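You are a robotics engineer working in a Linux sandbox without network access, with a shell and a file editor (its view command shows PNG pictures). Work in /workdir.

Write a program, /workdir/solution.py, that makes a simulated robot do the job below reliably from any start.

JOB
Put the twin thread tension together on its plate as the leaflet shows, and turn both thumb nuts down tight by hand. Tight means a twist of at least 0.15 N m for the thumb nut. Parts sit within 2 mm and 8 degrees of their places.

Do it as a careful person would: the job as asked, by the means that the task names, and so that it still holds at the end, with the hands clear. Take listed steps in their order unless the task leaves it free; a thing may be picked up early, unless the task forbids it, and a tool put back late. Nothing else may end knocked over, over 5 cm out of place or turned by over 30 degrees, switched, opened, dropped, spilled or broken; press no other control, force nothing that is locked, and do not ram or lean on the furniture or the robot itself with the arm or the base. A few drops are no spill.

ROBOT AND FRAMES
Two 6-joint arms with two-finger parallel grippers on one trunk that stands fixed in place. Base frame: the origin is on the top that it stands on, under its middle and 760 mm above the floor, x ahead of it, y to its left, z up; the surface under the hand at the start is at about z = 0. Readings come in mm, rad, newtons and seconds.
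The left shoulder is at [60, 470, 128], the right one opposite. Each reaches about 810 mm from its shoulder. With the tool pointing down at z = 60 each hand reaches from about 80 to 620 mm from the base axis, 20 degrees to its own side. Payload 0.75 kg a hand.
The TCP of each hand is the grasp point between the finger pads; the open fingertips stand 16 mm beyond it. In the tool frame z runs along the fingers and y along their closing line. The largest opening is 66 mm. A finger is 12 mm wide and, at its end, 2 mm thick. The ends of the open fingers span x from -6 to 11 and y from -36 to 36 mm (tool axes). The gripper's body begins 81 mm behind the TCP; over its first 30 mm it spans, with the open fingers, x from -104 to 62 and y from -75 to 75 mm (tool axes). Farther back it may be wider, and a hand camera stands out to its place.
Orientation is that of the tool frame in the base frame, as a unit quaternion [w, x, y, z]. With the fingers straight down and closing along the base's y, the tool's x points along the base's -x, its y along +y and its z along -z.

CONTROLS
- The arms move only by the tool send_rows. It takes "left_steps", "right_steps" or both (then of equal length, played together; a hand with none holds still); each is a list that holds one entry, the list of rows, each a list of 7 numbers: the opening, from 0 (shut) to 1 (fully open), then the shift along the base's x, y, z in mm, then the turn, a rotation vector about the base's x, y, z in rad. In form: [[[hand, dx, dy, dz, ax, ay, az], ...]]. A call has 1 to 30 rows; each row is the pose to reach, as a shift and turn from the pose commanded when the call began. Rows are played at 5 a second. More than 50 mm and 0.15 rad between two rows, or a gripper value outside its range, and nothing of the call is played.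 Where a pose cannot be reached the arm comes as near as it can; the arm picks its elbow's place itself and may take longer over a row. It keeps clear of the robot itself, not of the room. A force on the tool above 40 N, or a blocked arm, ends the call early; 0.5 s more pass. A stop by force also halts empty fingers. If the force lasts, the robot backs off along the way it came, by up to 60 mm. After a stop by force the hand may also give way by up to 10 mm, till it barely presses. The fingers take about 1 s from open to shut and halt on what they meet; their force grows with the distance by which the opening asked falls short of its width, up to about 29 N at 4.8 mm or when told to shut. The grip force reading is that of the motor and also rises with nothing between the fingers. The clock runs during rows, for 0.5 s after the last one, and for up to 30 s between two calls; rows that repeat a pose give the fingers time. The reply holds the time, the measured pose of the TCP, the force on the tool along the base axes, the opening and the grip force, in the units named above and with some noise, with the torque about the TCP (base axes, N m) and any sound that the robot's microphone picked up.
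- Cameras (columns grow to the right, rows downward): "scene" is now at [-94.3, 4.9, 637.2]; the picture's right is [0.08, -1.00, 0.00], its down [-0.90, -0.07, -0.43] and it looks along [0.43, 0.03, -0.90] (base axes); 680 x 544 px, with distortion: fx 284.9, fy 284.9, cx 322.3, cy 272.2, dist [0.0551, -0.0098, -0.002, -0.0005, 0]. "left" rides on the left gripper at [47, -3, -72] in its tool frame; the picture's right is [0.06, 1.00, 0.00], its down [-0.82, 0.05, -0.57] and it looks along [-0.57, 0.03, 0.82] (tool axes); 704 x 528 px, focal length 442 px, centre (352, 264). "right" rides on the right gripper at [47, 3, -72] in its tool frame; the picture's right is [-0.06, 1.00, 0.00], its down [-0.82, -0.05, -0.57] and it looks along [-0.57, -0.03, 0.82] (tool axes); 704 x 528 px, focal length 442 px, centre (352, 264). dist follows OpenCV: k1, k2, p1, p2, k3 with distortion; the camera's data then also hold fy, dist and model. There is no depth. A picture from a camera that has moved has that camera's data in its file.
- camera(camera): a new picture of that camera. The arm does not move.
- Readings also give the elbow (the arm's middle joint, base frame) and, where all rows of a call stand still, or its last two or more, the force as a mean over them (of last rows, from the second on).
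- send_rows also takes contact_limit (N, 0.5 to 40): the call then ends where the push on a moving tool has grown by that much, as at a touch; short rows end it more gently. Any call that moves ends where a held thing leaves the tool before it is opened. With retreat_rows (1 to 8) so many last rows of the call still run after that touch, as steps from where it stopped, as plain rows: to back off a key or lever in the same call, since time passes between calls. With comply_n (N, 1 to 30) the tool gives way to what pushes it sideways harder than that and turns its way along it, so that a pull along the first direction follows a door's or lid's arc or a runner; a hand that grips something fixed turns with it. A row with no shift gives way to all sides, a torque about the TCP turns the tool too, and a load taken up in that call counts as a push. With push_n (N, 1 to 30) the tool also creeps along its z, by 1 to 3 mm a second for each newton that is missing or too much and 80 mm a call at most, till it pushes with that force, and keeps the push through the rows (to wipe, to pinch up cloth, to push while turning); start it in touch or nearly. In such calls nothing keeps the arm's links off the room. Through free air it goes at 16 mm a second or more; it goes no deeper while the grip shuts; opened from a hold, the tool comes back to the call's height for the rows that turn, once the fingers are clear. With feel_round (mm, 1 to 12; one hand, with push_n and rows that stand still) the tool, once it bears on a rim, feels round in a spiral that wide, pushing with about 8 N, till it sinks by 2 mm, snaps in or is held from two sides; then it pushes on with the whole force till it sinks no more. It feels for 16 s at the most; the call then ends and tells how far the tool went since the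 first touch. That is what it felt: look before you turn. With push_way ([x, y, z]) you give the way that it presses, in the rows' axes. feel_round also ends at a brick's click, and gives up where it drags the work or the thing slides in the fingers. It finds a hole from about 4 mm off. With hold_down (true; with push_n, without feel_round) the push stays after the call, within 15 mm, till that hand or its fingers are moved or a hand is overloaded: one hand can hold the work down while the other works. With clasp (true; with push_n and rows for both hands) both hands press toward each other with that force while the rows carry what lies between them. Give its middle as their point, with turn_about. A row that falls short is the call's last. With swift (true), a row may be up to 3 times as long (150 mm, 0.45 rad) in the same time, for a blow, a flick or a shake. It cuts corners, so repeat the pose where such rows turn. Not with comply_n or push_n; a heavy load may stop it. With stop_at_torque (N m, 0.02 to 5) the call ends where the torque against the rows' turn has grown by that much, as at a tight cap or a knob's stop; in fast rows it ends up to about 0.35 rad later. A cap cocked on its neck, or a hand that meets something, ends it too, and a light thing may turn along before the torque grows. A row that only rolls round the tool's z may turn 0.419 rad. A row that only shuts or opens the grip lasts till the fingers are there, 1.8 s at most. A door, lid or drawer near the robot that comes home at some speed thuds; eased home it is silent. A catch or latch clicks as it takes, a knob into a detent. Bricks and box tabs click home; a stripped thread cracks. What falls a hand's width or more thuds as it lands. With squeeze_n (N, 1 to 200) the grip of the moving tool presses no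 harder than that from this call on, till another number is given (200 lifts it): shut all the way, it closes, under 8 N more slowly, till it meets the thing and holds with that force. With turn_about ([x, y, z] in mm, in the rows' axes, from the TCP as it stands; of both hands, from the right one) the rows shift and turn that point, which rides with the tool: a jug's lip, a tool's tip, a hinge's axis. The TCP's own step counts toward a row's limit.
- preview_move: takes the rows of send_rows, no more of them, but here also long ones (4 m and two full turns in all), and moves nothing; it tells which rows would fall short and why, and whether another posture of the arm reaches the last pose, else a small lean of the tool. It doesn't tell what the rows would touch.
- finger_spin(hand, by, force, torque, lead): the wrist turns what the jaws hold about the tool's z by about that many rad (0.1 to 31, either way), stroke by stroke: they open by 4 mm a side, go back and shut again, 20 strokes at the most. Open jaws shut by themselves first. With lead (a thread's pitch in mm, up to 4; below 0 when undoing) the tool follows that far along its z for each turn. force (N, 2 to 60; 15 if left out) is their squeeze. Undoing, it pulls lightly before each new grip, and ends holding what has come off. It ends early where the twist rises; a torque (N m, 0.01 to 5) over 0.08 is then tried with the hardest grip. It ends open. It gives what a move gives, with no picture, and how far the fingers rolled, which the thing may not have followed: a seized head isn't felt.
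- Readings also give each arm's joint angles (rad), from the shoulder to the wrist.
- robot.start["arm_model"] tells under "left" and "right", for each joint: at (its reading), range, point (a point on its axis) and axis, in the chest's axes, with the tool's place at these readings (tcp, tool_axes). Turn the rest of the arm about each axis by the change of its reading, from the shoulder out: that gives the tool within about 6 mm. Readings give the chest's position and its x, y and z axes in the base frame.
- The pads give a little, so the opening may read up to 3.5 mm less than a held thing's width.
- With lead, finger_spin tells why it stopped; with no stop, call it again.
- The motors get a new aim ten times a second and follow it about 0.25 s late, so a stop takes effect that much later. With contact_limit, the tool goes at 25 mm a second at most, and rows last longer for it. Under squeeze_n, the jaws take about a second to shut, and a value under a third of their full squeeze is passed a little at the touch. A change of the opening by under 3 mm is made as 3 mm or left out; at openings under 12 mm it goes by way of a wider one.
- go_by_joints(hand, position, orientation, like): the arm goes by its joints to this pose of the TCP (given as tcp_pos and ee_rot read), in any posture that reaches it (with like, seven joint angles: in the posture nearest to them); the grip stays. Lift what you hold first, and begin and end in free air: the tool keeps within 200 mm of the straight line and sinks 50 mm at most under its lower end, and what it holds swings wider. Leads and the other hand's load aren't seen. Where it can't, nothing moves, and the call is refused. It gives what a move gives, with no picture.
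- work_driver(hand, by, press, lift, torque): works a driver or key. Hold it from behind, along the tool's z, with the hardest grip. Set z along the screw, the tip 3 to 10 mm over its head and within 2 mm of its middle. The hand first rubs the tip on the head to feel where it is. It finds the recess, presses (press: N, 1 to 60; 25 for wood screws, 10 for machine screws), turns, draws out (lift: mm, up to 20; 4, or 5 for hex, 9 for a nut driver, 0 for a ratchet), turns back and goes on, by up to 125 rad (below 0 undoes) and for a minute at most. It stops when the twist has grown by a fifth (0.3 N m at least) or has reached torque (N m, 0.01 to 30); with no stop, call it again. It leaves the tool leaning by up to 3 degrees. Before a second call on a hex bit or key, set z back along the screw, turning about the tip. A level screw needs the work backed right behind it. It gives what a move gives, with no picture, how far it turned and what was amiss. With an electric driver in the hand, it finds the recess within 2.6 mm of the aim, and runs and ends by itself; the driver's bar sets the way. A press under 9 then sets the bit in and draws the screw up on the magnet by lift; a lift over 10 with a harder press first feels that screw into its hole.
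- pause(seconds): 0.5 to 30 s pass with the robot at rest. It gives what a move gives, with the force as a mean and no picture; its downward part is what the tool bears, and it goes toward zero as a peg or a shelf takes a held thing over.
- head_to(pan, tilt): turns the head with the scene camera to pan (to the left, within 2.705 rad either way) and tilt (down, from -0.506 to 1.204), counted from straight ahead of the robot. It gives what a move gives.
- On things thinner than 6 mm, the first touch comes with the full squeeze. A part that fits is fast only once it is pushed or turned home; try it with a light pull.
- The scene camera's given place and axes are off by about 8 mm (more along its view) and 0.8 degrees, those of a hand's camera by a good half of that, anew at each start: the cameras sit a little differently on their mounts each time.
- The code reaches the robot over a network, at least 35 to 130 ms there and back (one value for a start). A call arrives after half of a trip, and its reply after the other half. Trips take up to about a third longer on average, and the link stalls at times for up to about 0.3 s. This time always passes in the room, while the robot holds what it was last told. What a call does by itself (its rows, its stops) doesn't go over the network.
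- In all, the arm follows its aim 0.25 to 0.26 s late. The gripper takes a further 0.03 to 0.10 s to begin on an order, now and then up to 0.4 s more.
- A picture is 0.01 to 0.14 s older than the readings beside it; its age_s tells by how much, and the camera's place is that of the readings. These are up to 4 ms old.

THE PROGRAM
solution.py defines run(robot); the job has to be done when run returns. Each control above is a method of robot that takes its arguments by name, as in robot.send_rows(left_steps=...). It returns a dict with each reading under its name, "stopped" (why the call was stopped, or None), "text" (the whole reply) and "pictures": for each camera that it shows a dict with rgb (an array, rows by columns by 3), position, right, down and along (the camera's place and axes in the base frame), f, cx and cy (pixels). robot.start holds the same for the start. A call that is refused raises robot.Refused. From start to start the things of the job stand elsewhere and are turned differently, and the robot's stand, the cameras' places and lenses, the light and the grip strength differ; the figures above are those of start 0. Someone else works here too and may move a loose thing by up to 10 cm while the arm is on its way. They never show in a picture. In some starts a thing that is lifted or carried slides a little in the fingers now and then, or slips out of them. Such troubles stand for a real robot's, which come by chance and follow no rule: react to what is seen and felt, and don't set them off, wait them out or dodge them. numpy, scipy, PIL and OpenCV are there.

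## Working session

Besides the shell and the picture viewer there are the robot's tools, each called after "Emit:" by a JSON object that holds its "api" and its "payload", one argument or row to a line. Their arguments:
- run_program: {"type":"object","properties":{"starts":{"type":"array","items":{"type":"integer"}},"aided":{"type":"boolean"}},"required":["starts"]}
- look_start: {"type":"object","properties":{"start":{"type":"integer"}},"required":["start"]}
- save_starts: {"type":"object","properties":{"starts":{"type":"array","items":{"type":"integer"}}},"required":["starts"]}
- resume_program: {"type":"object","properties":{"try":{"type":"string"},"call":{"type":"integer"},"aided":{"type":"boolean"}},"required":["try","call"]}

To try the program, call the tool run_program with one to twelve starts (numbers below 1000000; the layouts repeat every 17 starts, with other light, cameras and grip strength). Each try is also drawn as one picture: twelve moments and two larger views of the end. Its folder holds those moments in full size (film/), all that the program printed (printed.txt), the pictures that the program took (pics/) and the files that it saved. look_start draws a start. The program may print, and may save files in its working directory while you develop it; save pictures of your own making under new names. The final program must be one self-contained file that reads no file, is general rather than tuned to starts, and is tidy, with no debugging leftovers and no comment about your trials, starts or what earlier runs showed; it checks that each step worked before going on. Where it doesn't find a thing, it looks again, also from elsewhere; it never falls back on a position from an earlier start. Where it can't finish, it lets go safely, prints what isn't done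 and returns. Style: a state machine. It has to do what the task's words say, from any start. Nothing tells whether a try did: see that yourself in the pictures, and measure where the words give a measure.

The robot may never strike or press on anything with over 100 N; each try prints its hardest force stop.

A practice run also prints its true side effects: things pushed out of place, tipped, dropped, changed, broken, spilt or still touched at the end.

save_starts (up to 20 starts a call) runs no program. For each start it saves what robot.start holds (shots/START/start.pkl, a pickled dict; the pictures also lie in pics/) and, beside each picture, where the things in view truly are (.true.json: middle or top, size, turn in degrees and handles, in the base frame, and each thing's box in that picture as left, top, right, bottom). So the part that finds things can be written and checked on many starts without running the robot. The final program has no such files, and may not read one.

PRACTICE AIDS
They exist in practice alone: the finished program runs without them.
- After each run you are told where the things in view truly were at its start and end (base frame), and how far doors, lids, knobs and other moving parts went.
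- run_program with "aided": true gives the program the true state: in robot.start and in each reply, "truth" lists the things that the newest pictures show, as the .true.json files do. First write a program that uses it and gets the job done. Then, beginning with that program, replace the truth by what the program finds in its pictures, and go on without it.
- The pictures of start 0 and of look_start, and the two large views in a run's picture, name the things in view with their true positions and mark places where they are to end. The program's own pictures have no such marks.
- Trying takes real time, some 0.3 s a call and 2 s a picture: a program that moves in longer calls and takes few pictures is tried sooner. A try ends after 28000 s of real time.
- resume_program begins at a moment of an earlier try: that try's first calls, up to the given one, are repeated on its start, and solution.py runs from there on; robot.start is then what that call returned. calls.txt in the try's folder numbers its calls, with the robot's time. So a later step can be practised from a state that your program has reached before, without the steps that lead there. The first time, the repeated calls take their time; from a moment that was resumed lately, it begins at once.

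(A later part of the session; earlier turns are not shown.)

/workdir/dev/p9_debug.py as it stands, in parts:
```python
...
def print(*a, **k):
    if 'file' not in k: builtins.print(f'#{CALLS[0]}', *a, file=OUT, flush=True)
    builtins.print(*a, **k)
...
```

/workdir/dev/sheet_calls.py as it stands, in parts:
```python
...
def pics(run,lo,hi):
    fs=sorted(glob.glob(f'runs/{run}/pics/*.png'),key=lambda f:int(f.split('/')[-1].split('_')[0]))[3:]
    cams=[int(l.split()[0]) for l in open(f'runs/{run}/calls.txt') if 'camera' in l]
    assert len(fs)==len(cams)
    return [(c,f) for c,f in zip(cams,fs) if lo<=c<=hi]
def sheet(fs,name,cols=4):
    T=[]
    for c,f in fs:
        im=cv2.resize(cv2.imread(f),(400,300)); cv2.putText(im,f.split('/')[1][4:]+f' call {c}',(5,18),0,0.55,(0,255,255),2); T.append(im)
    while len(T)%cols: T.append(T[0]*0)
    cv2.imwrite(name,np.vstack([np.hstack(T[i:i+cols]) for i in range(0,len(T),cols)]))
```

```bash
cd /workdir; cat dev/p5_arm.py
```

```text
# ---------------------------------------------------------------- the arms

JOINTS = [0, 1, 3, 4, 5, 6]
BASE, SHOULDER, ELBOW, FOREARM, WRIST, ROLL = range(6)
SAFE_HEIGHT = 132


class Trouble(Exception):
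    """A step did not come off."""


def fingers_down(position, yaw=0.0, point=(0, 0, 0), lean=0.0):
    """The tool pose that points down and has this point of the tool at position."""
    axes = turn(Z * yaw) @ np.diag([-1.0, 1, -1]) @ turn(Y * lean)
    return frame(position - axes @ point, axes)


def lifted(pose, height):
    return frame(Z * height) @ pose


def raised(pose):
    """The pose, lifted as far as it takes to clear the things on the table."""
    return lifted(pose, max(SAFE_HEIGHT - pose[2, 3], 0))


class Chain:
    """The kinematics of an arm, from the robot's own model of it."""

    def __init__(self, model, chest):
        self.at = np.array(model['at'])[JOINTS]
        self.points = np.array(model['point'])[JOINTS] + chest
        self.axes = unit(np.array(model['axis'])[JOINTS])
        self.tool = frame(model['tcp'] + chest, turn(turn_of(np.transpose(model['tool_axes']))))
        self.roll_sign = np.sign(self.axes[ROLL] @ self.tool[:3, 2])
        self.points[ROLL], self.axes[ROLL] = self.tool[:3, 3], self.roll_sign * self.tool[:3, 2]
        self.shoulder = self.points[SHOULDER]
        self.wrist = carry(inverse(self.tool), self.points[WRIST])
        self.length = np.linalg.norm(np.diff(self.points[[SHOULDER, ELBOW, WRIST]], axis=0), axis=1).sum()

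    def pose(self, angles, point=(0, 0, 0)):
        """The tool's pose, and how a point of it shifts and turns with each joint."""
        moved, pivots, axes = np.eye(4), [], []
        for pivot, axis, angle in zip(self.points, self.axes, angles - self.at):
            pivots.append(carry(moved, pivot))
            axes.append(moved[:3, :3] @ axis)
            moved = moved @ swing(turn(axis * angle), pivot)
        pose = moved @ self.tool
        return pose, np.hstack([np.cross(axes, carry(pose, point) - pivots), axes]).T

    def leaned(self, pose):
        """The pose, leaned outward about the TCP as far as the arm needs to reach it."""
        axis = unit(np.cross(pose[:3, 3] - self.shoulder, Z))
        for _ in range(50):
            if np.linalg.norm(carry(pose, self.wrist) - self.shoulder) < self.length - 12:
                return pose
            pose = swing(turn(0.01 * axis), pose[:3, 3]) @ pose
        raise Trouble('a place is out of reach')

    def solve(self, goal, angles):
        """The joint angles for a pose, in the posture nearest to the given angles."""
        for _ in range(30):
            pose, slopes = self.pose(angles)
            miss = np.concatenate([goal[:3, 3] - pose[:3, 3], turn_of(goal[:3, :3] @ pose[:3, :3].T)])
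            step = np.linalg.lstsq(slopes, miss, rcond=1e-5)[0]
            angles = angles + step / max(1, np.abs(step).max() / 0.4)
            if np.abs(step).max() < 1e-5:
                break
        return angles

    def steps(self, start, end):
        """Joint angles that lead from start to end in steps short enough for a row."""
        a, b = self.pose(start)[0], self.pose(end)[0]
        size = max(np.linalg.norm((b - a)[:3, 3]) / 48, np.linalg.norm(turn_of(b[:3, :3] @ a[:3, :3].T)) / 0.145)
        return list(np.linspace(start, end, 2 + int(size))[1:])

    def slack(self, angles):
        """How far each joint's aim leads it while it turns down and up, by sag and friction."""
        reach = np.linalg.norm((self.pose(angles)[0][:3, 3] - self.shoulder)[:2])
        return (np.array([-3, -3 - 0.082 * reach, -9 - 0.02 * reach, -3, -4, -4]) / 1000,
                np.array([3, 7 - 0.021 * reach, 3 - 0.008 * reach, 3, 5, 4]) / 1000)


class Arm:
    """One arm with its camera. Poses are in the base frame as this arm's camera has taught it."""

    def __init__(self, robot, name, side):
        self.robot, self.name, self.side = robot, name, side
        self.chain = Chain(robot.start['arm_model'][name], np.array(robot.start['chest position']))
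        self.bias = np.zeros(6)
        self.doubt = np.diag(np.array([0, 0.015, 0.02, 0.035, 0.035, 0]) ** 2)
        self.opening = FULL_OPENING
        self.note(robot.start)
        self.mount = inverse(self.pose) @ camera_pose(robot.start['pictures'][name])
        self.aim = self.taught_at = self.angles

    def note(self, reply):
        read = frame(reply[self.name + '_tcp_pos'],
                     Rotation.from_quat(np.roll(reply[self.name + '_ee_rot'], -1)).as_matrix())
        self.angles = self.chain.solve(read, np.array(reply[self.name + '_joint angles'])[JOINTS])
        self.width = reply[self.name + '_gripper_width']
        self.twist = -read[:3, 2] @ reply[self.name + '_wrist_torque']
        self.reply = reply

    @property
    def pose(self):
        return self.chain.pose(self.angles + self.bias)[0]

    # -- moving

    def anchor(self):
        """Sends the arm to where it stands, at a safe height, so that its commanded pose is known."""
        aim = self.chain.solve(self.chain.leaned(raised(self.pose)), self.angles + self.bias) - self.bias
        pose = self.chain.pose(aim)[0]
        self.note(self.robot.go_by_joints(
            hand=self.name, position=pose[:3, 3].tolist(), like=self.reply[self.name + '_joint angles'],
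            orientation=np.roll(Rotation.from_matrix(pose[:3, :3]).as_quat(), 1).tolist()))
        self.aim = aim

    def rows(self, aims):
        start = self.chain.pose(self.aim)[0]
        rows = [[self.opening / FULL_OPENING, *(pose[:3, 3] - start[:3, 3]),
                 *turn_of(pose[:3, :3] @ start[:3, :3].T)]
                for pose, _ in map(self.chain.pose, aims)]
        return {self.name + '_steps': [np.array(rows).tolist()]}

    def send(self, aims, rest=1, **options):
        """Commands these joint angles in turn."""
        aims = aims + aims[-1:] * rest
        for batch in (aims[k:k + 30] for k in range(0, len(aims), 30)):
            self.note(self.robot.send_rows(**self.rows(batch), **options))
            if self.reply['stopped'] or 'out of reach' in self.reply['text']:
                self.aim = self.angles
                raise Trouble(f'the {self.name} arm was stopped: {self.reply["stopped"] or "out of reach"}')
            self.aim = batch[-1]

    def plan(self, goals, step):
        """The aims that take the tool along straight lines through these poses."""
        here, path = self.pose, [self.angles]
        for goal in map(self.chain.leaned, goals):
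            shift, twist = goal[:3, 3] - here[:3, 3], turn_of(goal[:3, :3] @ here[:3, :3].T)
            count = 1 + int(max(np.linalg.norm(shift), np.linalg.norm(twist) * 280) / step)
            for share in np.arange(1, count + 1) / count:
                between = frame(here[:3, 3] + share * shift, turn(share * twist) @ here[:3, :3])
                path.append(self.chain.solve(between, path[-1] + self.bias) - self.bias)
            here = goal
        lead, aims = self.aim - self.angles, [self.aim]
        for angles, ahead in zip(path, path[1:] + path[-1:]):
            lead = np.clip(lead + 10 * (ahead - angles), *self.chain.slack(angles))
            aims += self.chain.steps(aims[-1], angles + lead)
        return aims[1:]

    def move(self, *goals, step=25):
        self.send(self.plan(goals, step))

    def hop(self, goal):
        self.move(raised(self.pose), raised(goal), goal)

    def can_move(self, *goals):
        try:
            return 'fall short' not in self.robot.preview_move(**self.rows(self.plan(goals, 15)[-30:]))['text']
        except Trouble:
            return False

    def nudge(self, joints, axes, shift, point):
        """Shifts a point of the tool along some base axes, using as many joints and no others."""
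        slopes = self.chain.pose(self.angles + self.bias, point)[1]
        step = np.zeros(6)
        step[joints] = np.linalg.solve(slopes[np.ix_(axes, joints)], shift)
        low, high = self.chain.slack(self.angles)
        margin = 0.008 + 0.4 * (high - low)
        lead = np.clip(self.aim - self.angles, low - margin, high + margin)
        taut = np.clip(lead + 10 * step, np.minimum(low, lead), np.maximum(high, lead))
        self.send([self.angles + taut, self.angles + taut + step])

    def ease(self, weight):
        """Takes the strain off the joints, leaving the shoulder a weight from -1 (light) to 1."""
        low, high = self.chain.slack(self.angles)
        self.send([self.angles + (low + high + weight * np.eye(6)[SHOULDER] * (high - low)) / 2], rest=0)

    def settle(self, goal, point, across, below, above, tries=16):
        """Brings a point of the tool to its place at goal, within these distances (mm), or into touch."""
        goal, misses = self.chain.leaned(goal), []
        for _ in range(tries):
            miss = carry(goal, point) - carry(self.pose, point)
            misses.append(miss)
            if len(misses) > 3 and np.ptp(misses[-4:], axis=0).max() < 0.5:
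                self.ease(0.5)
                return
            aside = np.linalg.norm(miss[:2])
            if aside > 4 or abs(miss[2]) > 7 or np.linalg.norm(np.cross(goal[:3, 2], self.pose[:3, 2])) > 0.03:
                self.move(goal, step=8)
            elif not -above < miss[2] < below:
                self.nudge([SHOULDER], [2], miss[2:], point)
            elif aside > across:
                self.nudge([BASE, WRIST], [0, 1], miss[:2], point)
            else:
                return

    def roll(self, by, step=0.4, **options):
        """Turns the hand about its own axis, clockwise as seen from behind it."""
        count = 1 + int(abs(by) / step)
        way = np.eye(6)[ROLL] * self.chain.roll_sign * by / count
        self.send([self.aim + way * (k + 1) for k in range(count)], rest=2, **options)

    def set_fingers(self, opening, **options):
        self.opening = opening
        self.send([self.aim], rest=4, **options)

    def let_go(self, opening):
        """Stops pressing on anything, then opens."""
        self.ease(0)
        self.set_fingers(opening)

    # -- seeing

    def picture(self):
        return self.robot.camera(camera=self.name)['pictures'][self.name]

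    def calibrate(self, least):
        """Finds how the camera sits on the hand, if at least this share of the fingers' edges fits."""
        picture, mount, fingers = self.picture(), self.mount, fingers_outline(self.width)
        for _ in range(2):
            fit = Shot(picture, mount).fit(lambda eye: fingers, np.eye(4), (6, 6, 0.03), reach=70)
            mount = inverse(fit.pose) @ mount
        if fit.share < least:
            raise Trouble(f'the {self.name} camera does not show its fingers')
        self.mount = mount

    def look(self):
        shot = Shot(self.picture(), self.pose @ self.mount)
        for side in (1, -1):
            shot.block(carry(self.pose, np.vstack([finger_corners(self.width, side, rise) for rise in (0, 70)])))
        return shot

    def learn(self, level):
        """Corrects the joints' offsets by the measured pose of a thing that stands on the table."""
        seen = inverse(self.pose) @ level
        self.doubt = self.doubt + np.diag([0, 1, 1, 1, 1, 0]) * 1e-4 * np.sum((self.angles - self.taught_at) ** 2)
        slopes = self.chain.pose(self.angles + self.bias, seen[:3, 3])[1][2:5]
        miss = np.array([-level[2, 3], *turn_of(turn_onto(level[:3, 2], Z))[:2]])
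        noise = np.diag([1.5, 0.006, 0.006]) ** 2
        gain = self.doubt @ slopes.T @ np.linalg.inv(slopes @ self.doubt @ slopes.T + noise)
        self.bias, self.doubt = self.bias + gain @ miss, self.doubt - gain @ slopes @ self.doubt
        self.taught_at = self.angles
        return self.pose @ seen
```

```bash
cd /workdir; cat dev/p7_job.py
```

```text
# ---------------------------------------------------------------- the job

FIRM_TWIST, FULL_TWIST, WRIST_FRICTION = 0.22, 0.27, 0.06
Block = namedtuple('Block', 'pose half radius top')
MAST = Block(frame((-70, 0, 0)), (70, 0), 50, 700)


class Missing(Trouble):
    """A thing was looked for and not found."""


class Unreachable(Trouble):
    """No pose of the hand gets at a place."""


def sure(fit, what, least=0.6, trouble=Trouble):
    if fit.share < least:
        raise trouble(f'{what} is not where it was expected')
    return fit.pose


def tilt(pose):
    return math.acos(np.clip(pose[2, 2], -1, 1))


def askew(axis, tool):
    """How far the fingers are from pointing down this axis; a slanting jaw counts most."""
    return math.acos(np.clip(-tool[:3, 2] @ axis, -1, 1)) + 2 * abs(tool[:3, 1] @ axis)


def apart(a, b):
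    return math.hypot(a[0] - b[0], a[1] - b[1])


def gap_to(block, points):
    """How far the points stay from an upright box with rounded corners."""
    aside = np.maximum(np.abs(carry(inverse(block.pose), points)[:, :2]) - block.half, 0)
    return np.maximum(np.linalg.norm(aside, axis=1) - block.radius, points[:, 2] - block.top).min()


class Station:
    """A stud, the arm on its side, and what that arm knows of the things around it."""

    def __init__(self, robot, name, side):
        self.name, self.side, self.arm = name, side, Arm(robot, name, side)
        self.tip = stud_foot(side) + (STUD_TIP - SLAB_TOP) * Z
        self.rest = np.array([220.0, side * 370, 200])
        self.stack, self.pegged, self.twist = [], [], 0.0
        self.plate = self.board = self.shift = None

    @property
    def seat(self):
        return stud_foot(self.side) + Z * sum(kind.height for kind, _ in self.stack)


class Job:
    """The state machine. Each state is a method that returns the next state, or None at the end."""
    TRIES, MISSES = 9, 4
    HEAD_POSES = ((0, 1.12), (0.15, 1.04), (-0.15, 1.2))
    LEANS = (0, 0.2, -0.2, 0.35, -0.35, 0.55, -0.55, -0.7)

    def __init__(self, robot):
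        self.robot = robot
        self.stations = [Station(robot, 'left', 1), Station(robot, 'right', -1)]
        self.steps = [(kind, station) for kind in LEAFLET_ORDER for station in self.stations]
        self.view = self.floor = self.grip = None
        self.begin_step()

    def begin_step(self):
        self.kind, self.station = self.steps[0]
        self.arm, self.part, self.earlier = self.station.arm, frame(self.station.rest), None
        self.troubles, self.misses, self.free_twists = 0, 0, []

    def run(self):
        state = self.prepare
        while state:
            try:
                state = state()
            except (Trouble, self.robot.Refused) as trouble:
                self.misses += isinstance(trouble, Missing)
                state = self.try_again(trouble, self.retreat)
        self.report()

    def report(self):
        for kind, station in self.steps:
            goal = 'turned down tight' if kind is NUT else 'in its place'
            print(f'Not done: a {kind.name} is not {goal} on the {station.name} stud.')
        if not self.steps:
            left, right = (station.twist for station in self.stations)
            print(f'Done: the nuts are tight at {left:.2f} and {right:.2f} N m.')

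    def try_again(self, why, state):
        """Counts a failed try. Once the tries are spent, the only way on is the retreat."""
        print(f'{self.station.name} {self.kind.name}: {why}')
        self.troubles += 1
        if self.troubles > self.TRIES + 3:
            return None
        return self.retreat if self.spent else state

    @property
    def spent(self):
        return self.troubles >= self.TRIES or self.misses >= self.MISSES

    @property
    def slant(self):
        """The turn of the hand by which each new try looks from another side."""
        return self.station.side * (0, -0.35, 0.35)[self.troubles % 3]

    def outline(self, eye):
        return part_outline(self.kind, eye)

    def plate_outline(self, eye, added=()):
        return plate_outline(eye, [*added, *(part for station in self.stations for part in station.stack)])

    def holds(self):
        return self.arm.opening == 0 and -6 < self.arm.width - 2 * self.kind.radius < 2

    # -- choosing a pose for the hand

    def blocks(self, place, floor):
        """The things that stand higher than floor, but for the peg or stud at place."""
        plate = self.station.plate
        blocks, posts = [MAST, Block(plate, (40, 95), 0, 8), Block(plate, (22, 63), 12, SLAB_TOP)], []
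        for station in self.stations:
            stud = plate @ frame(station.seat)
            posts += [Block(stud, 0, STUD_RADIUS, STUD_TIP), Block(stud, 0, PAD.radius, station.seat[2])]
            if station.board is not None:
                blocks.append(Block(station.board, 62, 0, 8))
                posts += [Block(station.board @ frame(peg), 0, 12, PEG_SEAT + SPRING.height) for peg in PEGS]
        blocks += [post for post in posts if apart(post.pose[:, 3], place) > 10]
        return [block for block in blocks if block.top > floor + 4]

    def reach_for(self, place, point, misfit, aside=0, floor=0, clear_to=0):
        """The pose with the most room and the least misfit that has a point of the tool at place.

        The camera's line of sight needs room as well. Leaflets are taken to lean back from just
        behind the plate, or from x = clear_to."""
        arm, blocks = self.arm, self.blocks(place, floor)
        hand, sight = hand_points(2 * self.kind.radius + 16), np.linspace(arm.mount[:3, 3], point, 20)[:-3]
        leaflet = max(self.station.plate[0, 3] + 75, clear_to)
        out = unit((place - arm.chain.shoulder) * (1, 1, 0))
        outward, rated = math.atan2(out[1], out[0]), []
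        for lean, yaw in product(self.LEANS, outward + np.arange(-20, 21) * 0.15):
            pose = fingers_down(place, yaw, point, lean)
            points = carry(pose, hand)
            gap, view = (min(gap_to(block, them) for block in blocks) for them in (points, carry(pose, sight)))
            room = min(25, gap, np.min(leaflet + 0.49 * points[:, 2] - points[:, 0]))
            if gap > -1 and room > -35 and -2.8 < arm.side * yaw < 1.8:
                cost = 3 * abs(yaw - outward - aside - self.slant) + 60 * misfit(pose)
                rated.append((min(room, 4 * room) + 2 * np.clip(view, -5, 10) - cost, pose))
        for margin in (8, 2):
            nearer = frame(-margin * out)
            for _, pose in sorted(rated, key=lambda item: -item[0]):
                if arm.can_move(raised(pose), pose, nearer @ pose, nearer @ raised(pose)):
                    return pose
        raise Unreachable('the hand cannot get at it')

    # -- finding things

    def prepare(self):
        for station in self.stations:
            station.arm.anchor()
        return self.park

    def park(self):
        """Takes the hands clear of the work and out of the scene camera's way."""
        self.grip = None
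        for station in self.stations:
            station.arm.opening = FULL_OPENING
            if np.linalg.norm(station.arm.pose[:3, 3] - station.rest) > 25:
                station.arm.hop(fingers_down(station.rest))
        return self.survey if self.steps and not self.spent else None

    def survey(self):
        pan, down = self.HEAD_POSES[self.misses % 3]
        self.robot.head_to(pan=pan, tilt=down)
        self.view = TopView(self.robot.camera(camera='scene')['pictures']['scene'])
        self.earlier = self.earlier or self.view
        return self.find_plate if self.station.plate is None else self.find_boards

    def find_plate(self):
        station, arm = self.station, self.arm
        if self.troubles:
            arm.move(fingers_down(station.rest, self.slant))
        arm.calibrate(least=0.9 - 0.03 * self.troubles)
        plates = self.view.plates()
        if not plates:
            raise Missing('the plate is not in view')
        arm.move(fingers_down(carry(plates[0], 0.6 * station.tip * Y + 175 * Z), self.slant, (-25, 0, 0)))
        fit = arm.look().fit(self.plate_outline, plates[0], (20, 15, 0.08), 150 * Z, 130)
        station.plate = arm.learn(sure(fit, 'the plate', trouble=Missing))
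        station.shift = (station.plate - plates[0])[:3, 3] * (1, 1, 0)
        return self.find_boards

    def find_boards(self):
        for board in self.view.boards()[::-1]:
            board = frame(self.station.shift) @ board
            on_right = (inverse(self.station.plate) @ board)[1, 3] < 0
            self.stations[int(on_right)].board = board
        return self.search if self.kind is NUT else self.read_board

    def read_board(self):
        """Looks what the pegs carry. A part that they lack is searched for before the next is taken."""
        station, arm = self.station, self.arm
        if station.board is None:
            raise Missing('the peg board is not in view')
        arm.move(fingers_down(station.board[:3, 3] + 170 * Z, self.slant - 1.2 * station.side, (-45, 0, 0)))
        shot = arm.look()
        fit = shot.fit(board_outline, station.board, (15, 12, 0.06), 150 * Z, 130)
        board, parts = sure(fit, 'the peg board', trouble=Missing), []
        for peg in PEGS:
            fits = {kind: shot.fit(partial(part_outline, kind), board @ frame(peg), (1.5, 1.5, 0.005))
                    for kind in (PAD, DISC, SPRING)}
            shares = {kind: fit.share for kind, fit in fits.items() if fit.share > 0.6 and fit.score > 35}
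            if shares:
                parts.append((max(shares, key=shares.get), peg))
        station.board = arm.learn(shot.fit(partial(board_outline, parts=parts), board, (5, 5, 0.03)).pose)
        station.pegged = [(kind, station.board @ frame(peg)) for kind, peg in parts]
        wanted = [index for index, (kind, _) in enumerate(parts) if kind is self.kind]
        if len(wanted) < self.steps.count(self.steps[0]):
            return self.search
        self.part, self.floor = station.pegged.pop(wanted[0])[1], 8
        return self.take

    def likely_places(self):
        """Where the scene shows a change or a nut; then all around the part's last known place."""
        station, view = self.station, self.view

        def in_front(places):
            return [place for place in places if place[0] < station.plate[0, 3] + 160
                    and abs(place[1]) < 450 and gap_to(MAST, place[None]) > 30]

        places = in_front(view.changes(self.earlier))[:4]
        if self.kind is NUT:
            tips = carry(station.plate, [other.tip for other in self.stations]) - station.shift
            tips = at_height(tips, view.eye, view.LEVEL)
            nuts = [place for place in view.nuts() if min(apart(place, tip) for tip in tips) > 30]
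            places += sorted(nuts[:len(self.steps)], key=lambda place: -station.side * place[1])
        around = sorted(np.mgrid[-180:181:60, -180:181:60, :1].reshape(3, -1).T, key=np.linalg.norm)
        around = [step for step in around if np.linalg.norm(step) <= 90 * min(self.misses, 2)]
        return [place + station.shift for place in places] + in_front(self.part[:3, 3] * (1, 1, 0) + around)

    def look_down_on(self, place, aside):
        """A picture from above a place, with the parts on the studs and pegs left out."""
        self.arm.hop(self.reach_for(place, (-45, 0, 145), partial(askew, Z), aside))
        shot = self.arm.look()
        for station in self.stations:
            stack = [(kind, self.station.plate @ frame(foot)) for kind, foot in station.stack]
            for kind, pose in stack + station.pegged:
                shot.block(carry(pose, part_hull(kind)))
        return shot

    def can_rest(self, pose):
        """Whether a loose part can lie at this pose: on the plate's top, on a peg or lower down."""
        station, middle = self.station, carry(pose, self.kind.height / 2 * Z)
        x, y, _ = np.abs(carry(inverse(station.plate), middle))
        if lowest(self.kind, pose) > SLAB_TOP - 10:
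            return x < 42 and y < 83 and math.hypot(x, y - STUD_APART / 2) > 12
        if lowest(self.kind, pose) > PEG_SEAT - 7:
            return station.board is not None and min(apart(peg, middle) for peg in carry(station.board, PEGS)) < 12
        return x > 28 or y > 69

    def matches(self, shot, eye, point):
        """The (merit, pose) pairs, best first, at which the part shows near a line of sight."""
        kind, matches = self.kind, []
        for floor, axes in product((3, PEG_SEAT + 2, SLAB_TOP + 2), attitudes(kind)):
            guess = frame(at_height(point[None], eye, floor)[0], axes) @ frame(-kind.height / 2 * Z)
            matches.append(find_part(shot, kind, lifted(guess, floor - lowest(kind, guess))))
        return sorted((match for match in matches if match[0] and self.can_rest(match[1])),
                      key=lambda match: -match[0])

    def recognise(self, place):
        """The part's pose, if two views agree that it lies near a place, whichever way up."""
        kind, middle = self.kind, self.kind.height / 2 * Z
        shot = self.look_down_on(place, 1.2 * self.station.side)
        matches = self.matches(shot, self.view.eye, place + self.view.LEVEL * Z)
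        if matches and apart(carry(matches[0][1], middle), place) > 20:
            matches = self.matches(shot, shot.camera[:3, 3], carry(matches[0][1], middle))
        if not matches:
            return None
        shot, best, found = self.look_down_on(carry(matches[0][1], middle), 0), 0, None
        for merit, first in matches[:12]:
            again, pose = find_part(shot, kind, first)
            change = np.sum((carry(pose - first, middle) / 18) ** 2 + ((pose - first)[:3, 2] / 0.3) ** 2)
            merit *= again * math.exp(-change)
            if merit > best and change < 3 and self.can_rest(pose):
                best, found = merit, pose
        return frame(found[:3, 3]) if best and tilt(found) < 0.15 else found

    def search(self):
        for place in self.likely_places():
            with suppress(Unreachable):
                part = self.recognise(place)
                if part is not None:
                    self.part, self.floor = part, lowest(self.kind, part)
                    return self.take
        raise Missing('it is not to be found')

    # -- taking a part

    def take(self):
        kind, arm, waist = self.kind, self.arm, self.kind.waist * Z
        room_below = carry(self.part, waist)[2] - self.floor
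        pinch = np.array([PINCH_X, 0, FINGERTIP - np.clip(room_below - 4.5, 2, 6)])
        grasp = self.reach_for(carry(self.part, waist), pinch, partial(askew, self.part[:3, 2]),
                               floor=self.floor, clear_to=self.part[0, 3] + 30)
        wobble = 0.06 if self.troubles else 0.005

        def at_part(short):
            return frame(carry(self.part, waist) - carry(grasp, pinch + short * Z)) @ grasp

        arm.opening = 2 * kind.radius + 16
        arm.hop(at_part(42))
        self.see_part((5, 4, wobble), 40)
        arm.settle(at_part(4), pinch, 2, 3, 4)
        self.see_part((3, 3, wobble))
        if room_below < 4:
            arm.settle(at_part(4), pinch, 1, 2, 4)
            arm.settle(at_part(0), pinch, 4, 3, 0.8, tries=4)
            arm.ease(0.5)
        else:
            arm.settle(at_part(0), pinch, 1.3 if kind is NUT else 0.8, 2.5, 2)
        self.close_on_part()
        self.grip = inverse(arm.pose) @ self.part
        self.see_grip(arm.look(), (2, 2, 0.03))
        arm.move(lifted(arm.pose, 20), step=5)
        return self.bring

    def see_part(self, slack, reach=0):
        """Measures the part where it lies."""
        fit = self.arm.look().fit(self.outline, self.part, slack, self.kind.waist * Z, reach)
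        if lowest(self.kind, sure(fit, 'it')) < self.floor - 8:
            raise Trouble('it does not lie as expected')
        self.part = fit.pose

    def close_on_part(self):
        self.arm.set_fingers(0, squeeze_n=12 if self.kind is PAD else 200)
        if not self.holds():
            raise Trouble('the fingers did not close on it')

    def see_grip(self, shot, slide):
        """Measures how the part sits in the fingers."""
        fit = shot.fit(self.outline, self.arm.pose @ self.grip, slide, self.kind.height * Z)
        self.part = sure(fit, 'it', 0.5)
        self.grip = inverse(self.arm.pose) @ self.part

    # -- putting it on its stud

    def over_stud(self, height):
        """The tool's pose that holds the part upright on the stud's axis, this far above the tip."""
        plate, pose = self.station.plate, fingers_down(np.zeros(3))
        pose = frame(axes=turn_onto((pose @ self.grip)[:3, 2], plate[:3, 2])) @ pose
        return frame(carry(plate, self.station.tip + height * Z) - carry(pose, self.grip[:3, 3])) @ pose

    def see_plate(self, shot, slack):
        """Measures the plate past the part; gives the part's pose from the tip of the stud."""
        station = self.station
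        shot.block(carry(self.part, part_hull(self.kind)))
        station.plate = sure(shot.fit(self.plate_outline, station.plate, slack, station.tip), 'the plate', 0.5)
        return inverse(station.plate @ frame(station.tip)) @ self.part

    def compare(self, slack=(1.5, 1.5, 0.006), slide=(2, 2, 0.05)):
        """Looks at the held part and the plate; gives the part's pose from the tip of the stud."""
        shot = self.arm.look()
        self.see_grip(shot, slide)
        return self.see_plate(shot, slack)

    def bring(self):
        if tilt(fingers_down(np.zeros(3)) @ self.grip) > 0.45:
            return self.set_down
        self.arm.hop(self.over_stud(28))
        self.compare((5, 5, 0.02), (3, 3, 0.1))
        return self.thread

    def thread(self):
        """Steers the part's hole over the tip of the stud by sight and lowers it on."""
        arm = self.arm
        arm.settle(self.over_stud(7), self.grip[:3, 3], 1.5, 4, 4)
        part, stalls = self.compare(), 0
        for _ in range(26):
            height, aside = part[2, 3], np.linalg.norm(part[:2, 3])
            if height < -2.2 and aside < min(-0.7 * height, 2.5):
                return self.start_nut if self.kind is NUT else self.lower
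            if tilt(part) > 0.2 or aside > 5 or stalls > 5:
                break
            if aside > (1.0 if stalls == 0 else 0.5) and (height > 1 or stalls > 1):
                arm.nudge([BASE, WRIST], [0, 1], -part[:2, 3], self.grip[:3, 3])
            else:
                arm.nudge([SHOULDER], [2], [min(3.5 - height, -3)], self.grip[:3, 3])
            part = self.compare()
            stalls = stalls + 1 if height - 0.4 < part[2, 3] < 1 else 0
        raise Trouble('it did not go onto the stud')

    def lower(self):
        station, arm = self.station, self.arm
        place = carry(station.plate, station.seat + max(FINGERTIP - self.grip[2, 3] + 6, 3) * Z)
        arm.move(frame(place - carry(arm.pose, self.grip[:3, 3])) @ arm.pose, step=4)
        self.see_grip(arm.look(), (2, 2, 0.05))
        if self.part[2, 3] > carry(station.plate, station.tip)[2] - 5:
            raise Trouble('it does not slide down the stud')
        arm.let_go(2 * self.kind.radius + 14)
        return self.check

    def check(self):
        """Looks from aside whether the part is on the stud, and whether it sits in its place."""
        station, arm, kind, seat = self.station, self.arm, self.kind, self.station.seat
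        arm.move(raised(arm.pose), step=12)
        arm.opening = FULL_OPENING
        if kind is NUT:
            arm.anchor()
        arm.move(fingers_down(carry(station.plate, station.tip + 40 * Z), self.slant, (-20, 0, 0)))
        shot, outline = arm.look(), partial(self.plate_outline, added=[(kind, seat)])
        station.plate = sure(shot.fit(outline, station.plate, (3, 3, 0.015), station.tip, 30), 'the plate')
        self.grip, self.floor = None, seat[2]
        for rise in np.arange(-1, (station.tip - seat)[2], 6):
            fit = shot.fit(self.outline, station.plate @ frame(seat + rise * Z), (0.5, 3, 0.03))
            self.part, part = fit.pose, inverse(station.plate @ frame(seat)) @ fit.pose
            if fit.share < 0.55 or part[2, 3] < max(rise - 4.5, -kind.height / 3):
                continue
            if part[2, 3] < 2.5 and tilt(part) < 0.14 and (station.twist > FIRM_TWIST or kind is not NUT):
                return self.advance
            return self.try_again('it is not home', self.start_nut if kind is NUT else self.take)
        self.free_twists, station.twist = [], 0.0
        raise Trouble('it is not on the stud')

    def advance(self):
        self.station.stack.append((self.kind, self.station.seat))
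        self.steps.pop(0)
        if self.steps:
            self.begin_step()
        return self.park

    # -- turning a nut down

    def start_nut(self):
        self.arm.let_go(44)
        self.grip = frame((0, 0, FINGERTIP + 1), np.diag([-1.0, 1, -1]))
        self.free_twists = [WRIST_FRICTION]
        return self.run_down

    def run_down(self):
        """One stroke: grips the nut and turns it by half a turn, or until it resists."""
        station, arm = self.station, self.arm
        if len(self.free_twists) > 24:
            raise Trouble('it does not run down the thread')
        shot = arm.look()
        self.part = sure(shot.fit(self.outline, self.part, (3, 3, 0.03), NUT.height * Z), 'it')
        height = self.see_plate(shot, (3, 3, 0.015))[2, 3]
        gap = height + (station.tip - station.seat)[2]
        arm.settle(self.over_stud(height), self.grip[:3, 3], 1.8, 5, 3.5)
        arm.ease(0.6 if gap > 4.5 else 0.2)
        arm.roll(-1.5)
        self.close_on_part()
        try:
            arm.roll(3, step=0.4 if gap > 1.4 else 0.11, stop_at_torque=FIRM_TWIST)
        except Trouble:
            if gap > 1.4:
                raise
            return self.tighten
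        self.free_twists.append(arm.twist)
        arm.set_fingers(40)
        arm.roll(-1.5)
        return self.run_down

    def tighten(self):
        """Leans on the nut for the full twist, or for as much as the fingers hold.

        The twist counts as a mean of three readings, less that of the free strokes."""
        station, arm = self.station, self.arm
        station.twist, readings = 0.0, [0.0, 0.0]
        for _ in range(30):
            arm.roll(0.02)
            readings.append(arm.twist - np.median(self.free_twists))
            station.twist = max(station.twist, np.mean(readings[-3:]))
            if station.twist > FULL_TWIST:
                break
        arm.let_go(40)
        return self.check

    # -- when a step has failed

    def retreat(self):
        """Lifts the hand clear, with the part if it still holds it, and picks up the thread again."""
        station, arm = self.station, self.arm
        if self.free_twists or not self.holds():
            arm.let_go(min(max(arm.width + 10, 2 * self.kind.radius + 16), FULL_OPENING))
        with suppress(Trouble):
            arm.move(raised(arm.pose), step=12)
        arm.anchor()
        if self.grip is None:
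            return self.park
        self.part = arm.pose @ self.grip
        if self.holds():
            return self.set_down if self.spent or self.troubles % 3 == 0 else self.bring
        at_stud = apart(self.part[:, 3], carry(station.plate, station.tip)) < 35
        return self.check if at_stud and not self.spent else self.park

    def set_down(self):
        """Stands the part on the bare table, as near to upright as the hand can turn it."""
        arm, station = self.arm, self.station
        place = self.view.free_place(np.array([150, station.side * 200, 10])) + station.shift
        pose = self.reach_for(place + 10 * Z, self.grip[:3, 3], lambda tool: tilt(tool @ self.grip))
        tips = carry(pose, np.vstack([finger_corners(arm.width, side) for side in (1, -1)]))
        pose = lifted(pose, 1 - min(lowest(self.kind, pose @ self.grip), tips[:, 2].min()))
        arm.hop(lifted(pose, 15))
        arm.settle(pose, self.grip[:3, 3], 6, 3, 2, tries=3)
        arm.let_go(2 * self.kind.radius + 16)
        self.part, self.grip = arm.pose @ self.grip, None
        return self.try_again('it is set down to be taken anew', self.retreat)


def run(robot):
    Job(robot).run()
```

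```bash
cd /workdir; cat dev/sheet_calls.py; cat dev/build.sh; head -5 runs/041_start153/calls.txt; awk '{print}' runs/041_start153/calls.txt | cut -c1-170 | grep -n -i -E "stop|reach" | head -40; ls runs/041_start153/pics | wc -l
```

```text
import glob,cv2,numpy as np
def pics(run,lo,hi):
    fs=sorted(glob.glob(f'runs/{run}/pics/*.png'),key=lambda f:int(f.split('/')[-1].split('_')[0]))[3:]
    cams=[int(l.split()[0]) for l in open(f'runs/{run}/calls.txt') if 'camera' in l]
    assert len(fs)==len(cams)
    return [(c,f) for c,f in zip(cams,fs) if lo<=c<=hi]
def sheet(fs,name,cols=4):
    T=[]
    for c,f in fs:
        im=cv2.resize(cv2.imread(f),(400,300)); cv2.putText(im,f.split('/')[1][4:]+f' call {c}',(5,18),0,0.55,(0,255,255),2); T.append(im)
    while len(T)%cols: T.append(T[0]*0)
    cv2.imwrite(name,np.vstack([np.hstack(T[i:i+cols]) for i in range(0,len(T),cols)]))
#!/bin/bash
cd /workdir/dev; cat p1_geom.py p2_edges.py p3_models.py p4_scene.py p5_arm.py "$@" > ../solution.py; python -c "import ast;ast.parse(open('/workdir/solution.py').read())"
1 0.8 s go_by_joints
2 1.7 s go_by_joints
3 4.5 s send_rows
4 8.7 s send_rows
5 9.9 s head_to
222
```

View /workdir/runs/041_start153/film.png

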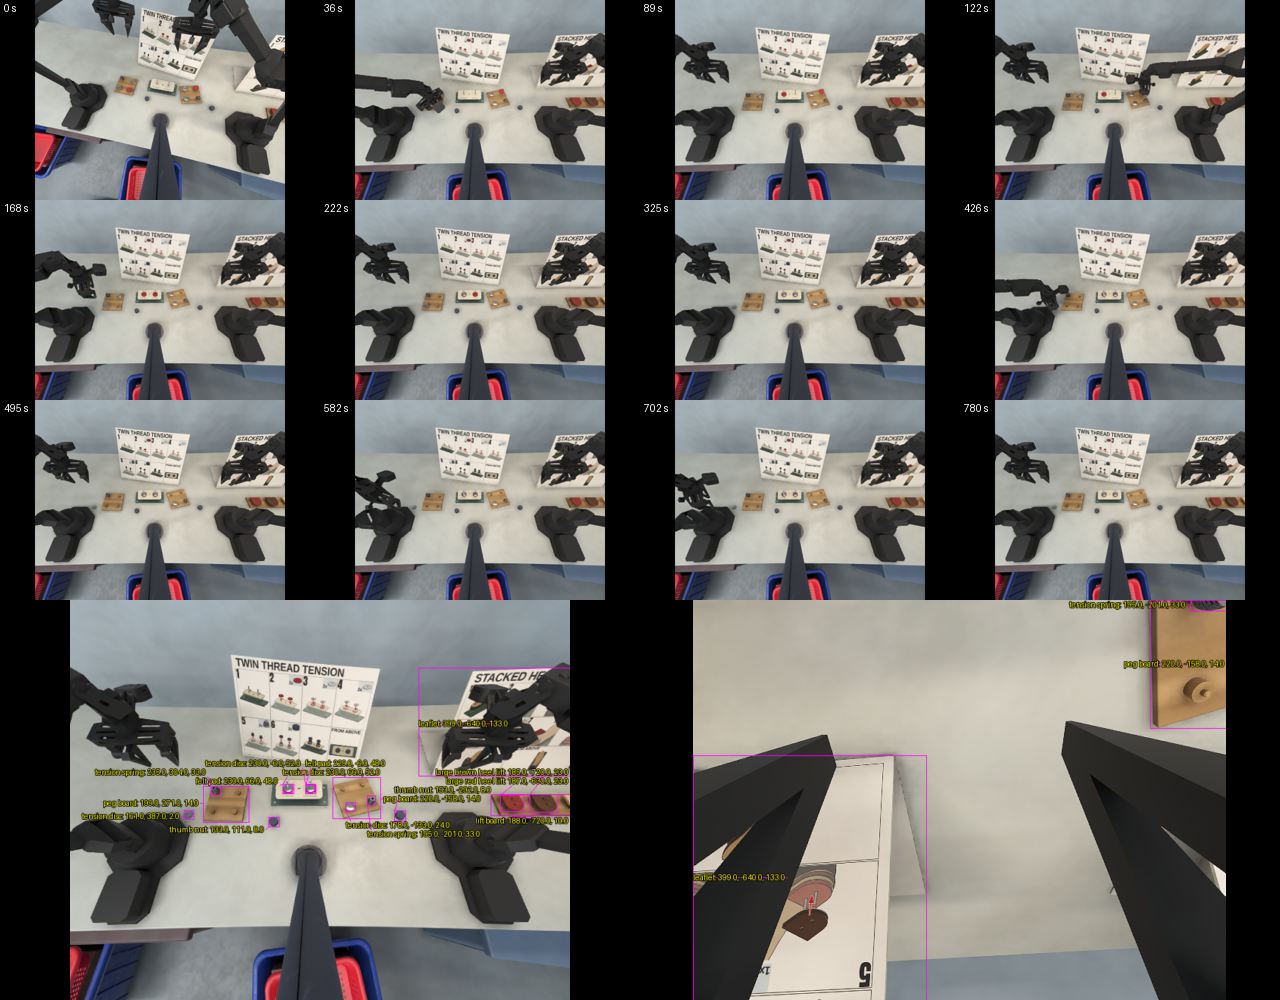

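```bash
cd /workdir; python - <<'E'
import itertools
L=[l.split() for l in open('runs/041_start153/calls.txt')]
out=[]
for k,g in itertools.groupby(L[290:],key=lambda l:l[3]):
    g=list(g); out.append(f"{g[0][0]}:{k[:4]}x{len(g)}@{g[0][1]}")
print(' '.join(out))
E
cat dev/p9_debug.py
```

```text
291:prevx32@414.5 323:sendx1@424.1 324:camex1@424.1 325:sendx1@426.5 326:camex1@426.6 327:sendx5@428.1 332:go_bx1@435.5 333:sendx1@439.5 334:headx1@440.6 335:camex1@440.6 336:sendx1@445.6 337:camex1@445.6 338:prevx1@450.1 339:sendx1@455.3 340:camex1@455.4 341:prevx1@461.5 342:sendx1@465.7 343:camex1@465.8 344:prevx55@467.1 399:sendx1@479.7 400:camex1@479.8 401:sendx1@482.3 402:camex1@482.4 403:sendx4@483.6 407:go_bx1@490.0 408:sendx1@493.8 409:headx1@494.8 410:camex1@494.9 411:sendx1@501.0 412:camex1@501.1 413:prevx1@506.7 414:sendx1@512.1 415:camex1@512.2 416:prevx1@520.6 417:sendx1@524.8 418:camex1@524.9 419:prevx48@526.1 467:sendx1@536.4 468:camex1@536.4 469:sendx1@538.8 470:camex1@538.8 471:sendx4@540.3 475:go_bx1@546.7 476:sendx1@550.6 477:headx1@551.8 478:camex1@551.9 479:sendx1@556.7 480:camex1@556.7 481:prevx1@562.9 482:sendx1@568.1 483:camex1@568.2 484:prevx1@575.9 485:sendx1@580.1 486:camex1@580.1 487:prevx59@581.7 546:sendx1@596.2 547:camex1@596.3 548:sendx1@598.8 549:camex1@598.8 550:sendx4@600.1 554:go_bx1@606.5 555:sendx1@610.3 556:headx1@611.3 557:camex1@611.4 558:sendx1@616.6 559:camex1@616.6 560:prevx1@621.9 561:sendx1@627.2 562:camex1@627.2 563:prevx1@634.4 564:sendx1@638.6 565:camex1@638.7 566:prevx53@640.1 619:sendx1@651.9 620:camex1@652.0 621:sendx1@654.3 622:camex1@654.4 623:sendx4@655.6 627:go_bx1@662.0 628:sendx1@665.9 629:headx1@666.9 630:camex1@667.0 631:sendx1@673.1 632:camex1@673.2 633:prevx1@678.8 634:sendx1@684.2 635:camex1@684.3 636:prevx1@691.9 637:sendx1@696.1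 638:camex1@696.2 639:prevx48@697.2 687:sendx1@707.8 688:camex1@707.9 689:sendx5@710.4 694:go_bx1@717.7 695:sendx1@721.5 696:headx1@722.6 697:camex1@722.6 698:sendx1@727.1 699:camex1@727.2 700:prevx1@733.2 701:sendx1@738.4 702:camex1@738.5 703:prevx1@747.7 704:sendx1@751.9 705:camex1@751.9 706:prevx58@753.0 764:sendx1@767.5 765:camex1@767.5 766:sendx4@769.7 770:go_bx1@776.1 771:sendx1@779.9


import pickle, json, sys, time
np.set_printoptions(precision=2, suppress=True, linewidth=220)
LOG = dict(moves=[], fits=[], shots=[], states=[], scenes=[])
CALLS = [0]
TAG = ['']
OUT = open('trace.txt', 'w')
def trace(*a): print(*a, file=OUT, flush=True)
import builtins
def print(*a, **k):
    if 'file' not in k: builtins.print(f'#{CALLS[0]}', *a, file=OUT, flush=True)
    builtins.print(*a, **k)
class Spy:
    def __init__(s, r): s.r = r; s.start = r.start; s.Refused = r.Refused; s.truth = None
    def __getattr__(s, n):
        f = getattr(s.r, n)
        def g(**k):
            CALLS[0] += 1
            out = f(**k)
            if out.get('truth'): s.truth = out['truth']
            extra = [l for l in out['text'].split('\n') if l and not l.startswith(('left_', 'right_', 'chest', 'head', 'clock')) and 'joints allow' not in l and not l.startswith('stops so far')]
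            if n == 'camera' and k['camera'] == 'scene': LOG['scenes'].append(dict(call=CALLS[0], truth=out.get('truth'), **{a: b for a, b in out['pictures']['scene'].items() if a != 'rgb'})); trace(f'   #{CALLS[0]} scene')
            elif n not in ('send_rows', 'camera', 'preview_move', 'head_to'): trace(f'   #{CALLS[0]} {n}', ' | '.join(extra)[:200])
            elif n == 'send_rows' and extra : trace(f'   #{CALLS[0]} !!', ' | '.join(extra)[:500])
            return out
        return g
Arm.force = property(lambda s: np.array(s.reply[s.name + '_wrist_force']))
_send = Arm.send
def send(self, aims, rest=1, **o):
    q0, a0 = self.angles, self.aim
    who = sys._getframe(1).f_code.co_name
    try: _send(self, aims, rest, **o)
    finally:
        LOG['moves'].append(dict(call=CALLS[0], arm=self.name, who=who, q0=q0, a0=a0, aims=np.array(aims[-3:]), want=getattr(self, 'want', None), got=self.angles, n=len(aims), force=self.force, tag=TAG[0], tcp=self.chain.pose(self.angles)[0][:3, 3], clock=self.reply['clock']))
        e = self.pose[:3, 3] - self.want[:3, 3] if who == 'move' and self.want is not None else ''
        trace(f'   #{CALLS[0]} {self.name[0]} {who[:5]} n={len(aims)} daim', np.round((aims[-1] - a0) * 1000).astype(int), 'dq', np.round((self.angles - q0) * 1000).astype(int), 'lead', np.round((self.aim - self.angles) * 1000).astype(int), 'at', np.round(self.pose[:3, 3], 1), 'F', self.force, 'w', self.width, 'err', e)
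Arm.send = send
_plan = Arm.plan
def plan(self, goals, step):
    self.want = goals[-1] if goals else None
    return _plan(self, goals, step)
Arm.plan = plan
_picture = Arm.picture
LAST = {}
def picture(self):
    p = _picture(self); LAST.update(call=CALLS[0], arm=self.name)
    LOG['shots'].append(dict(call=CALLS[0], arm=self.name, pose=self.pose, mount=self.mount, width=self.width, read=camera_pose(p), f=p['f'], angles=self.angles, bias=self.bias, truth=self.robot.truth))
    return p
Arm.picture = picture
_fit = Shot.fit
def fit(shot, outline, expected, *a, **k):
    fit = _fit(shot, outline, expected, *a, **k); pose, share, count = fit; count = int(count)
    name = getattr(outline, '__name__', None) or outline.func.__name__ + ''.join(' ' + x.name for x in outline.args if hasattr(x, 'name'))
    many = name.startswith('part_outline') or TAG[0].endswith('search')
    if share > (0.62 if many else -1) and not TAG[0].endswith('search'): trace(f'   #{LAST["call"]} fit {name} {share:.2f}/{count} at', pose[:3, 3], 'moved', pose[:3, 3] - expected[:3, 3], 'tilt', pose[:2, 2] * 57.3, round(math.degrees(tilt(pose))))
    pts, px, n, t = shot.lay(outline, pose)
    state = np.zeros(len(px), int)
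    if len(px):
        off, st = shot.steps(px, n, t, 2.5); state = np.where(shot.clear(px), np.where((np.abs(off) < 1.2) & (st > 5), 1, 2), 0)
    LOG['fits'].append(dict(call=LAST['call'], arm=LAST['arm'], T=inverse(shot.camera) @ pose, px=px.astype(np.float32), state=state, share=share, count=count, expected=inverse(shot.camera) @ expected, tag=TAG[0], name=name))
    return fit
Shot.fit = fit
_recognise = Job.recognise
def recognise(self, place):
    p = _recognise(self, place); trace(f'   #{CALLS[0]} RECOGNISE near', place, None if p is None else (p[:3, 3], p[:3, 2]))
    LOG.setdefault('found', []).append(dict(call=LAST['call'], kind=self.kind.name, place=place, pose=p, eye=self.view.eye, stations=plain(self.stations), side=self.station.side))
    return p
Job.recognise = recognise
_reach_for = Job.reach_for
def reach_for(self, place, *a, **k):
    p = _reach_for(self, place, *a, **k); trace(f'   #{CALLS[0]} REACH', place, 'yaw %.2f lean %.2f' % (math.atan2(-p[0, 1], p[1, 1]), math.asin(p[2, 0])))
    return p
Job.reach_for = reach_for
_compare = Job.compare
def compare(self, *a, **k):
    p = _compare(self, *a, **k); trace(f'   #{CALLS[0]} OFFSET', p[:3, 3], 'tilt', p[:2, 2] * 57.3, 'grip', self.grip[:3, 3], self.grip[:2, 2] * 57.3); return p
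Job.compare = compare
def plain(v):
    if isinstance(v, (Station, Arm, Chain)): return ('obj', type(v).__name__, {k: plain(x) for k, x in vars(v).items() if k not in ('robot', 'reply')})
    if isinstance(v, Kind): return ('kind', v.name)
    if hasattr(v, '_fields'): return ('named', type(v).__name__, [plain(x) for x in v])
    if isinstance(v, np.ndarray): return ('arr', v.tolist())
    if isinstance(v, list): return [plain(x) for x in v]
    if isinstance(v, tuple): return ('tup', [plain(x) for x in v])
    if isinstance(v, (np.floating, np.integer, np.bool_)): return v.item()
    if isinstance(v, (int, float, str, bool)) or v is None: return v
    return None
def spy_state(name):
    f = getattr(Job, name)
    def g(self):
        TAG[0] = f'{self.station.name} {self.kind.name} {name}'
        trace(f'== #{CALLS[0]} {TAG[0]} t={self.arm.reply.get("clock")}')
        LOG['states'].append(dict(call=CALLS[0], name=name, stations=plain(self.stations), left=len(self.steps), rest={k: plain(v) for k, v in vars(self).items() if k not in ('robot', 'stations', 'steps', 'station', 'arm')}))
        return f(self)
    g.__name__ = name
    setattr(Job, name, g)
for name in 'prepare park survey find_plate find_boards read_board search take bring thread lower check advance start_nut run_down tighten retreat set_down'.split():
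    if hasattr(Job, name): spy_state(name)
_run = run
def run(robot):
    t0 = time.process_time()
    try: _run(Spy(robot))
    finally:
        import gzip
        pickle.dump(LOG, gzip.open('log.pkl.gz', 'wb'))
        print('cpu', round(time.process_time() - t0), 'calls', CALLS[0])
```

```bash
cd /workdir; ls -la dev | head -80; wc -c dev/r_state.py; grep -l r_state dev/* 2>/dev/null
```

```text
total 2144
drwxr-xr-x 3 agent agent    4096 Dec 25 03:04 .
drwxr-xr-x 8 agent agent    4096 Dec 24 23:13 ..
-rwxr-xr-x 1 agent agent     184 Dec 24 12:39 build.sh
-rw-r--r-- 1 agent agent    1813 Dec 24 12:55 calib.py
-rw-r--r-- 1 agent agent     401 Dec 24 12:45 common.py
-rw-r--r-- 1 agent agent     931 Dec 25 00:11 diag1.py
-rw-r--r-- 1 agent agent     918 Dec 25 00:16 diag2.py
-rw-r--r-- 1 agent agent    1003 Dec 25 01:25 diag3.py
-rw-r--r-- 1 agent agent    1142 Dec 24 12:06 e1.py
-rw-r--r-- 1 agent agent    1542 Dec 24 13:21 e10.py
-rw-r--r-- 1 agent agent    1258 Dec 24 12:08 e2.py
-rw-r--r-- 1 agent agent    1029 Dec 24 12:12 e3.py
-rw-r--r-- 1 agent agent    1656 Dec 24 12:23 e4.py
-rw-r--r-- 1 agent agent    5767 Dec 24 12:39 e5.py
-rw-r--r-- 1 agent agent    2726 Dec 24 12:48 e6.py
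-rw-r--r-- 1 agent agent    6319 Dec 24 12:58 e7.py
-rw-r--r-- 1 agent agent    1793 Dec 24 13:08 e8.py
-rw-r--r-- 1 agent agent    2034 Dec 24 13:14 e9.py
-rw-r--r-- 1 agent agent    1096 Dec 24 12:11 kin.py
-rw-r--r-- 1 agent agent     867 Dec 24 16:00 margins.py
-rw-r--r-- 1 agent agent    1445 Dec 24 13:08 mkresume.py
-rw-r--r-- 1 agent agent    1076 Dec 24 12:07 mont.py
drwxr-xr-x 3 agent agent    4096 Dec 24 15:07 old
-rw-r--r-- 1 agent agent    2067 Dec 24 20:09 p1_geom.py
-rw-r--r-- 1 agent agent   13133 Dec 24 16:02 p2_edges.py
-rw-r--r-- 1 agent agent    7578 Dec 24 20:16 p3_models.py
-rw-r--r-- 1 agent agent    4255 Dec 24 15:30 p4_scene.py
-rw-r--r-- 1 agent agent   11628 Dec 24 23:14 p5_arm.bak
-rw-r--r-- 1 agent agent   11743 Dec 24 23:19 p5_arm.py
-rw-r--r-- 1 agent agent   24151 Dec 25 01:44 p7_job.9057.bak
-rw-r--r-- 1 agent agent   24035 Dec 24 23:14 p7_job.bak
-rw-r--r-- 1 agent agent   24288 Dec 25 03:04 p7_job.py
-rw-r--r-- 1 agent agent    6435 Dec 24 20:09 p9_debug.py
-rw-r--r-- 1 agent agent    1432 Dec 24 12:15 plot.py
-rw-r--r-- 1 agent agent    2672 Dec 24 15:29 resume.py
-rw-r--r-- 1 agent agent     859 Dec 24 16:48 runs.py
-rw-r--r-- 1 agent agent     646 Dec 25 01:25 sheet_calls.py
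-rw-r--r-- 1 agent agent    1218 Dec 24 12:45 show.py
-rw-r--r-- 1 agent agent   62696 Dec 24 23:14 solution_8a754a7a.py
-rw-r--r-- 1 agent agent   62843 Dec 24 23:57 solution_ef82a329.py
-rw-r--r-- 1 agent agent   62927 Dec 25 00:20 solution_final.py
-rw-r--r-- 1 agent agent   63462 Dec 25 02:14 solution_final2.py
-rw-r--r-- 1 agent agent   63064 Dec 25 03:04 solution_final3.py
-rw-r--r-- 1 agent agent    1190 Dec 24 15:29 t_board.py
-rw-r--r-- 1 agent agent    1489 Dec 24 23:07 t_cal.py
-rw-r--r-- 1 agent agent     812 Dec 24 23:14 t_cal2.py
-rw-r--r-- 1 agent agent    2870 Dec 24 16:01 t_coil.py
-rw-r--r-- 1 agent agent    1464 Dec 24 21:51 t_disc.py
-rw-r--r-- 1 agent agent    1406 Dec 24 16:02 t_drop.py
-rw-r--r-- 1 agent agent    1401 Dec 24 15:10 t_fit.py
-rw-r--r-- 1 agent agent    2040 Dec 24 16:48 t_found.py
-rw-r--r-- 1 agent agent    1100 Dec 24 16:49 t_peg.py
-rw-r--r-- 1 agent agent     891 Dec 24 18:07 t_places.py
-rw-r--r-- 1 agent agent    2105 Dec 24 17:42 t_reach.py
-rw-r--r-- 1 agent agent    1028 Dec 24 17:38 t_rec.py
-rw-r--r-- 1 agent agent    1019 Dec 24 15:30 t_scene.py
-rw-r--r-- 1 agent agent     806 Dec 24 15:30 t_top.py
-rwxr-xr-x 1 agent agent     268 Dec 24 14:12 tr.sh
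-rw-r--r-- 1 agent agent 1151247 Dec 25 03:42 v1.png
-rw-r--r-- 1 agent agent  357785 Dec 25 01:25 v2.png
-rw-r--r-- 1 agent agent     739 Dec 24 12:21 viz.py
-rw-r--r-- 1 agent agent    1663 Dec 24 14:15 x1.py
-rw-r--r-- 1 agent agent    2542 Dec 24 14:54 x2.py
-rw-r--r-- 1 agent agent    2057 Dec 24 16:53 x3.py
-rw-r--r-- 1 agent agent    1496 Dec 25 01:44 x4.py
-rw-r--r-- 1 agent agent    3155 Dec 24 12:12 xlib.py
dev/mkresume.py
dev/resume.pywc: dev/r_state.py: No such file or directory
```

```bash
cd /workdir; python - <<'E'
import sys; sys.path.insert(0,'dev')
from sheet_calls import *
sheet(pics('041_start153',225,345)[-16:],'dev/v2.png')
print([c for c,f in pics('041_start153',200,345)])
E
```

```text
[244, 246, 254, 256, 259, 262, 324, 326, 335, 337, 340, 343]
```

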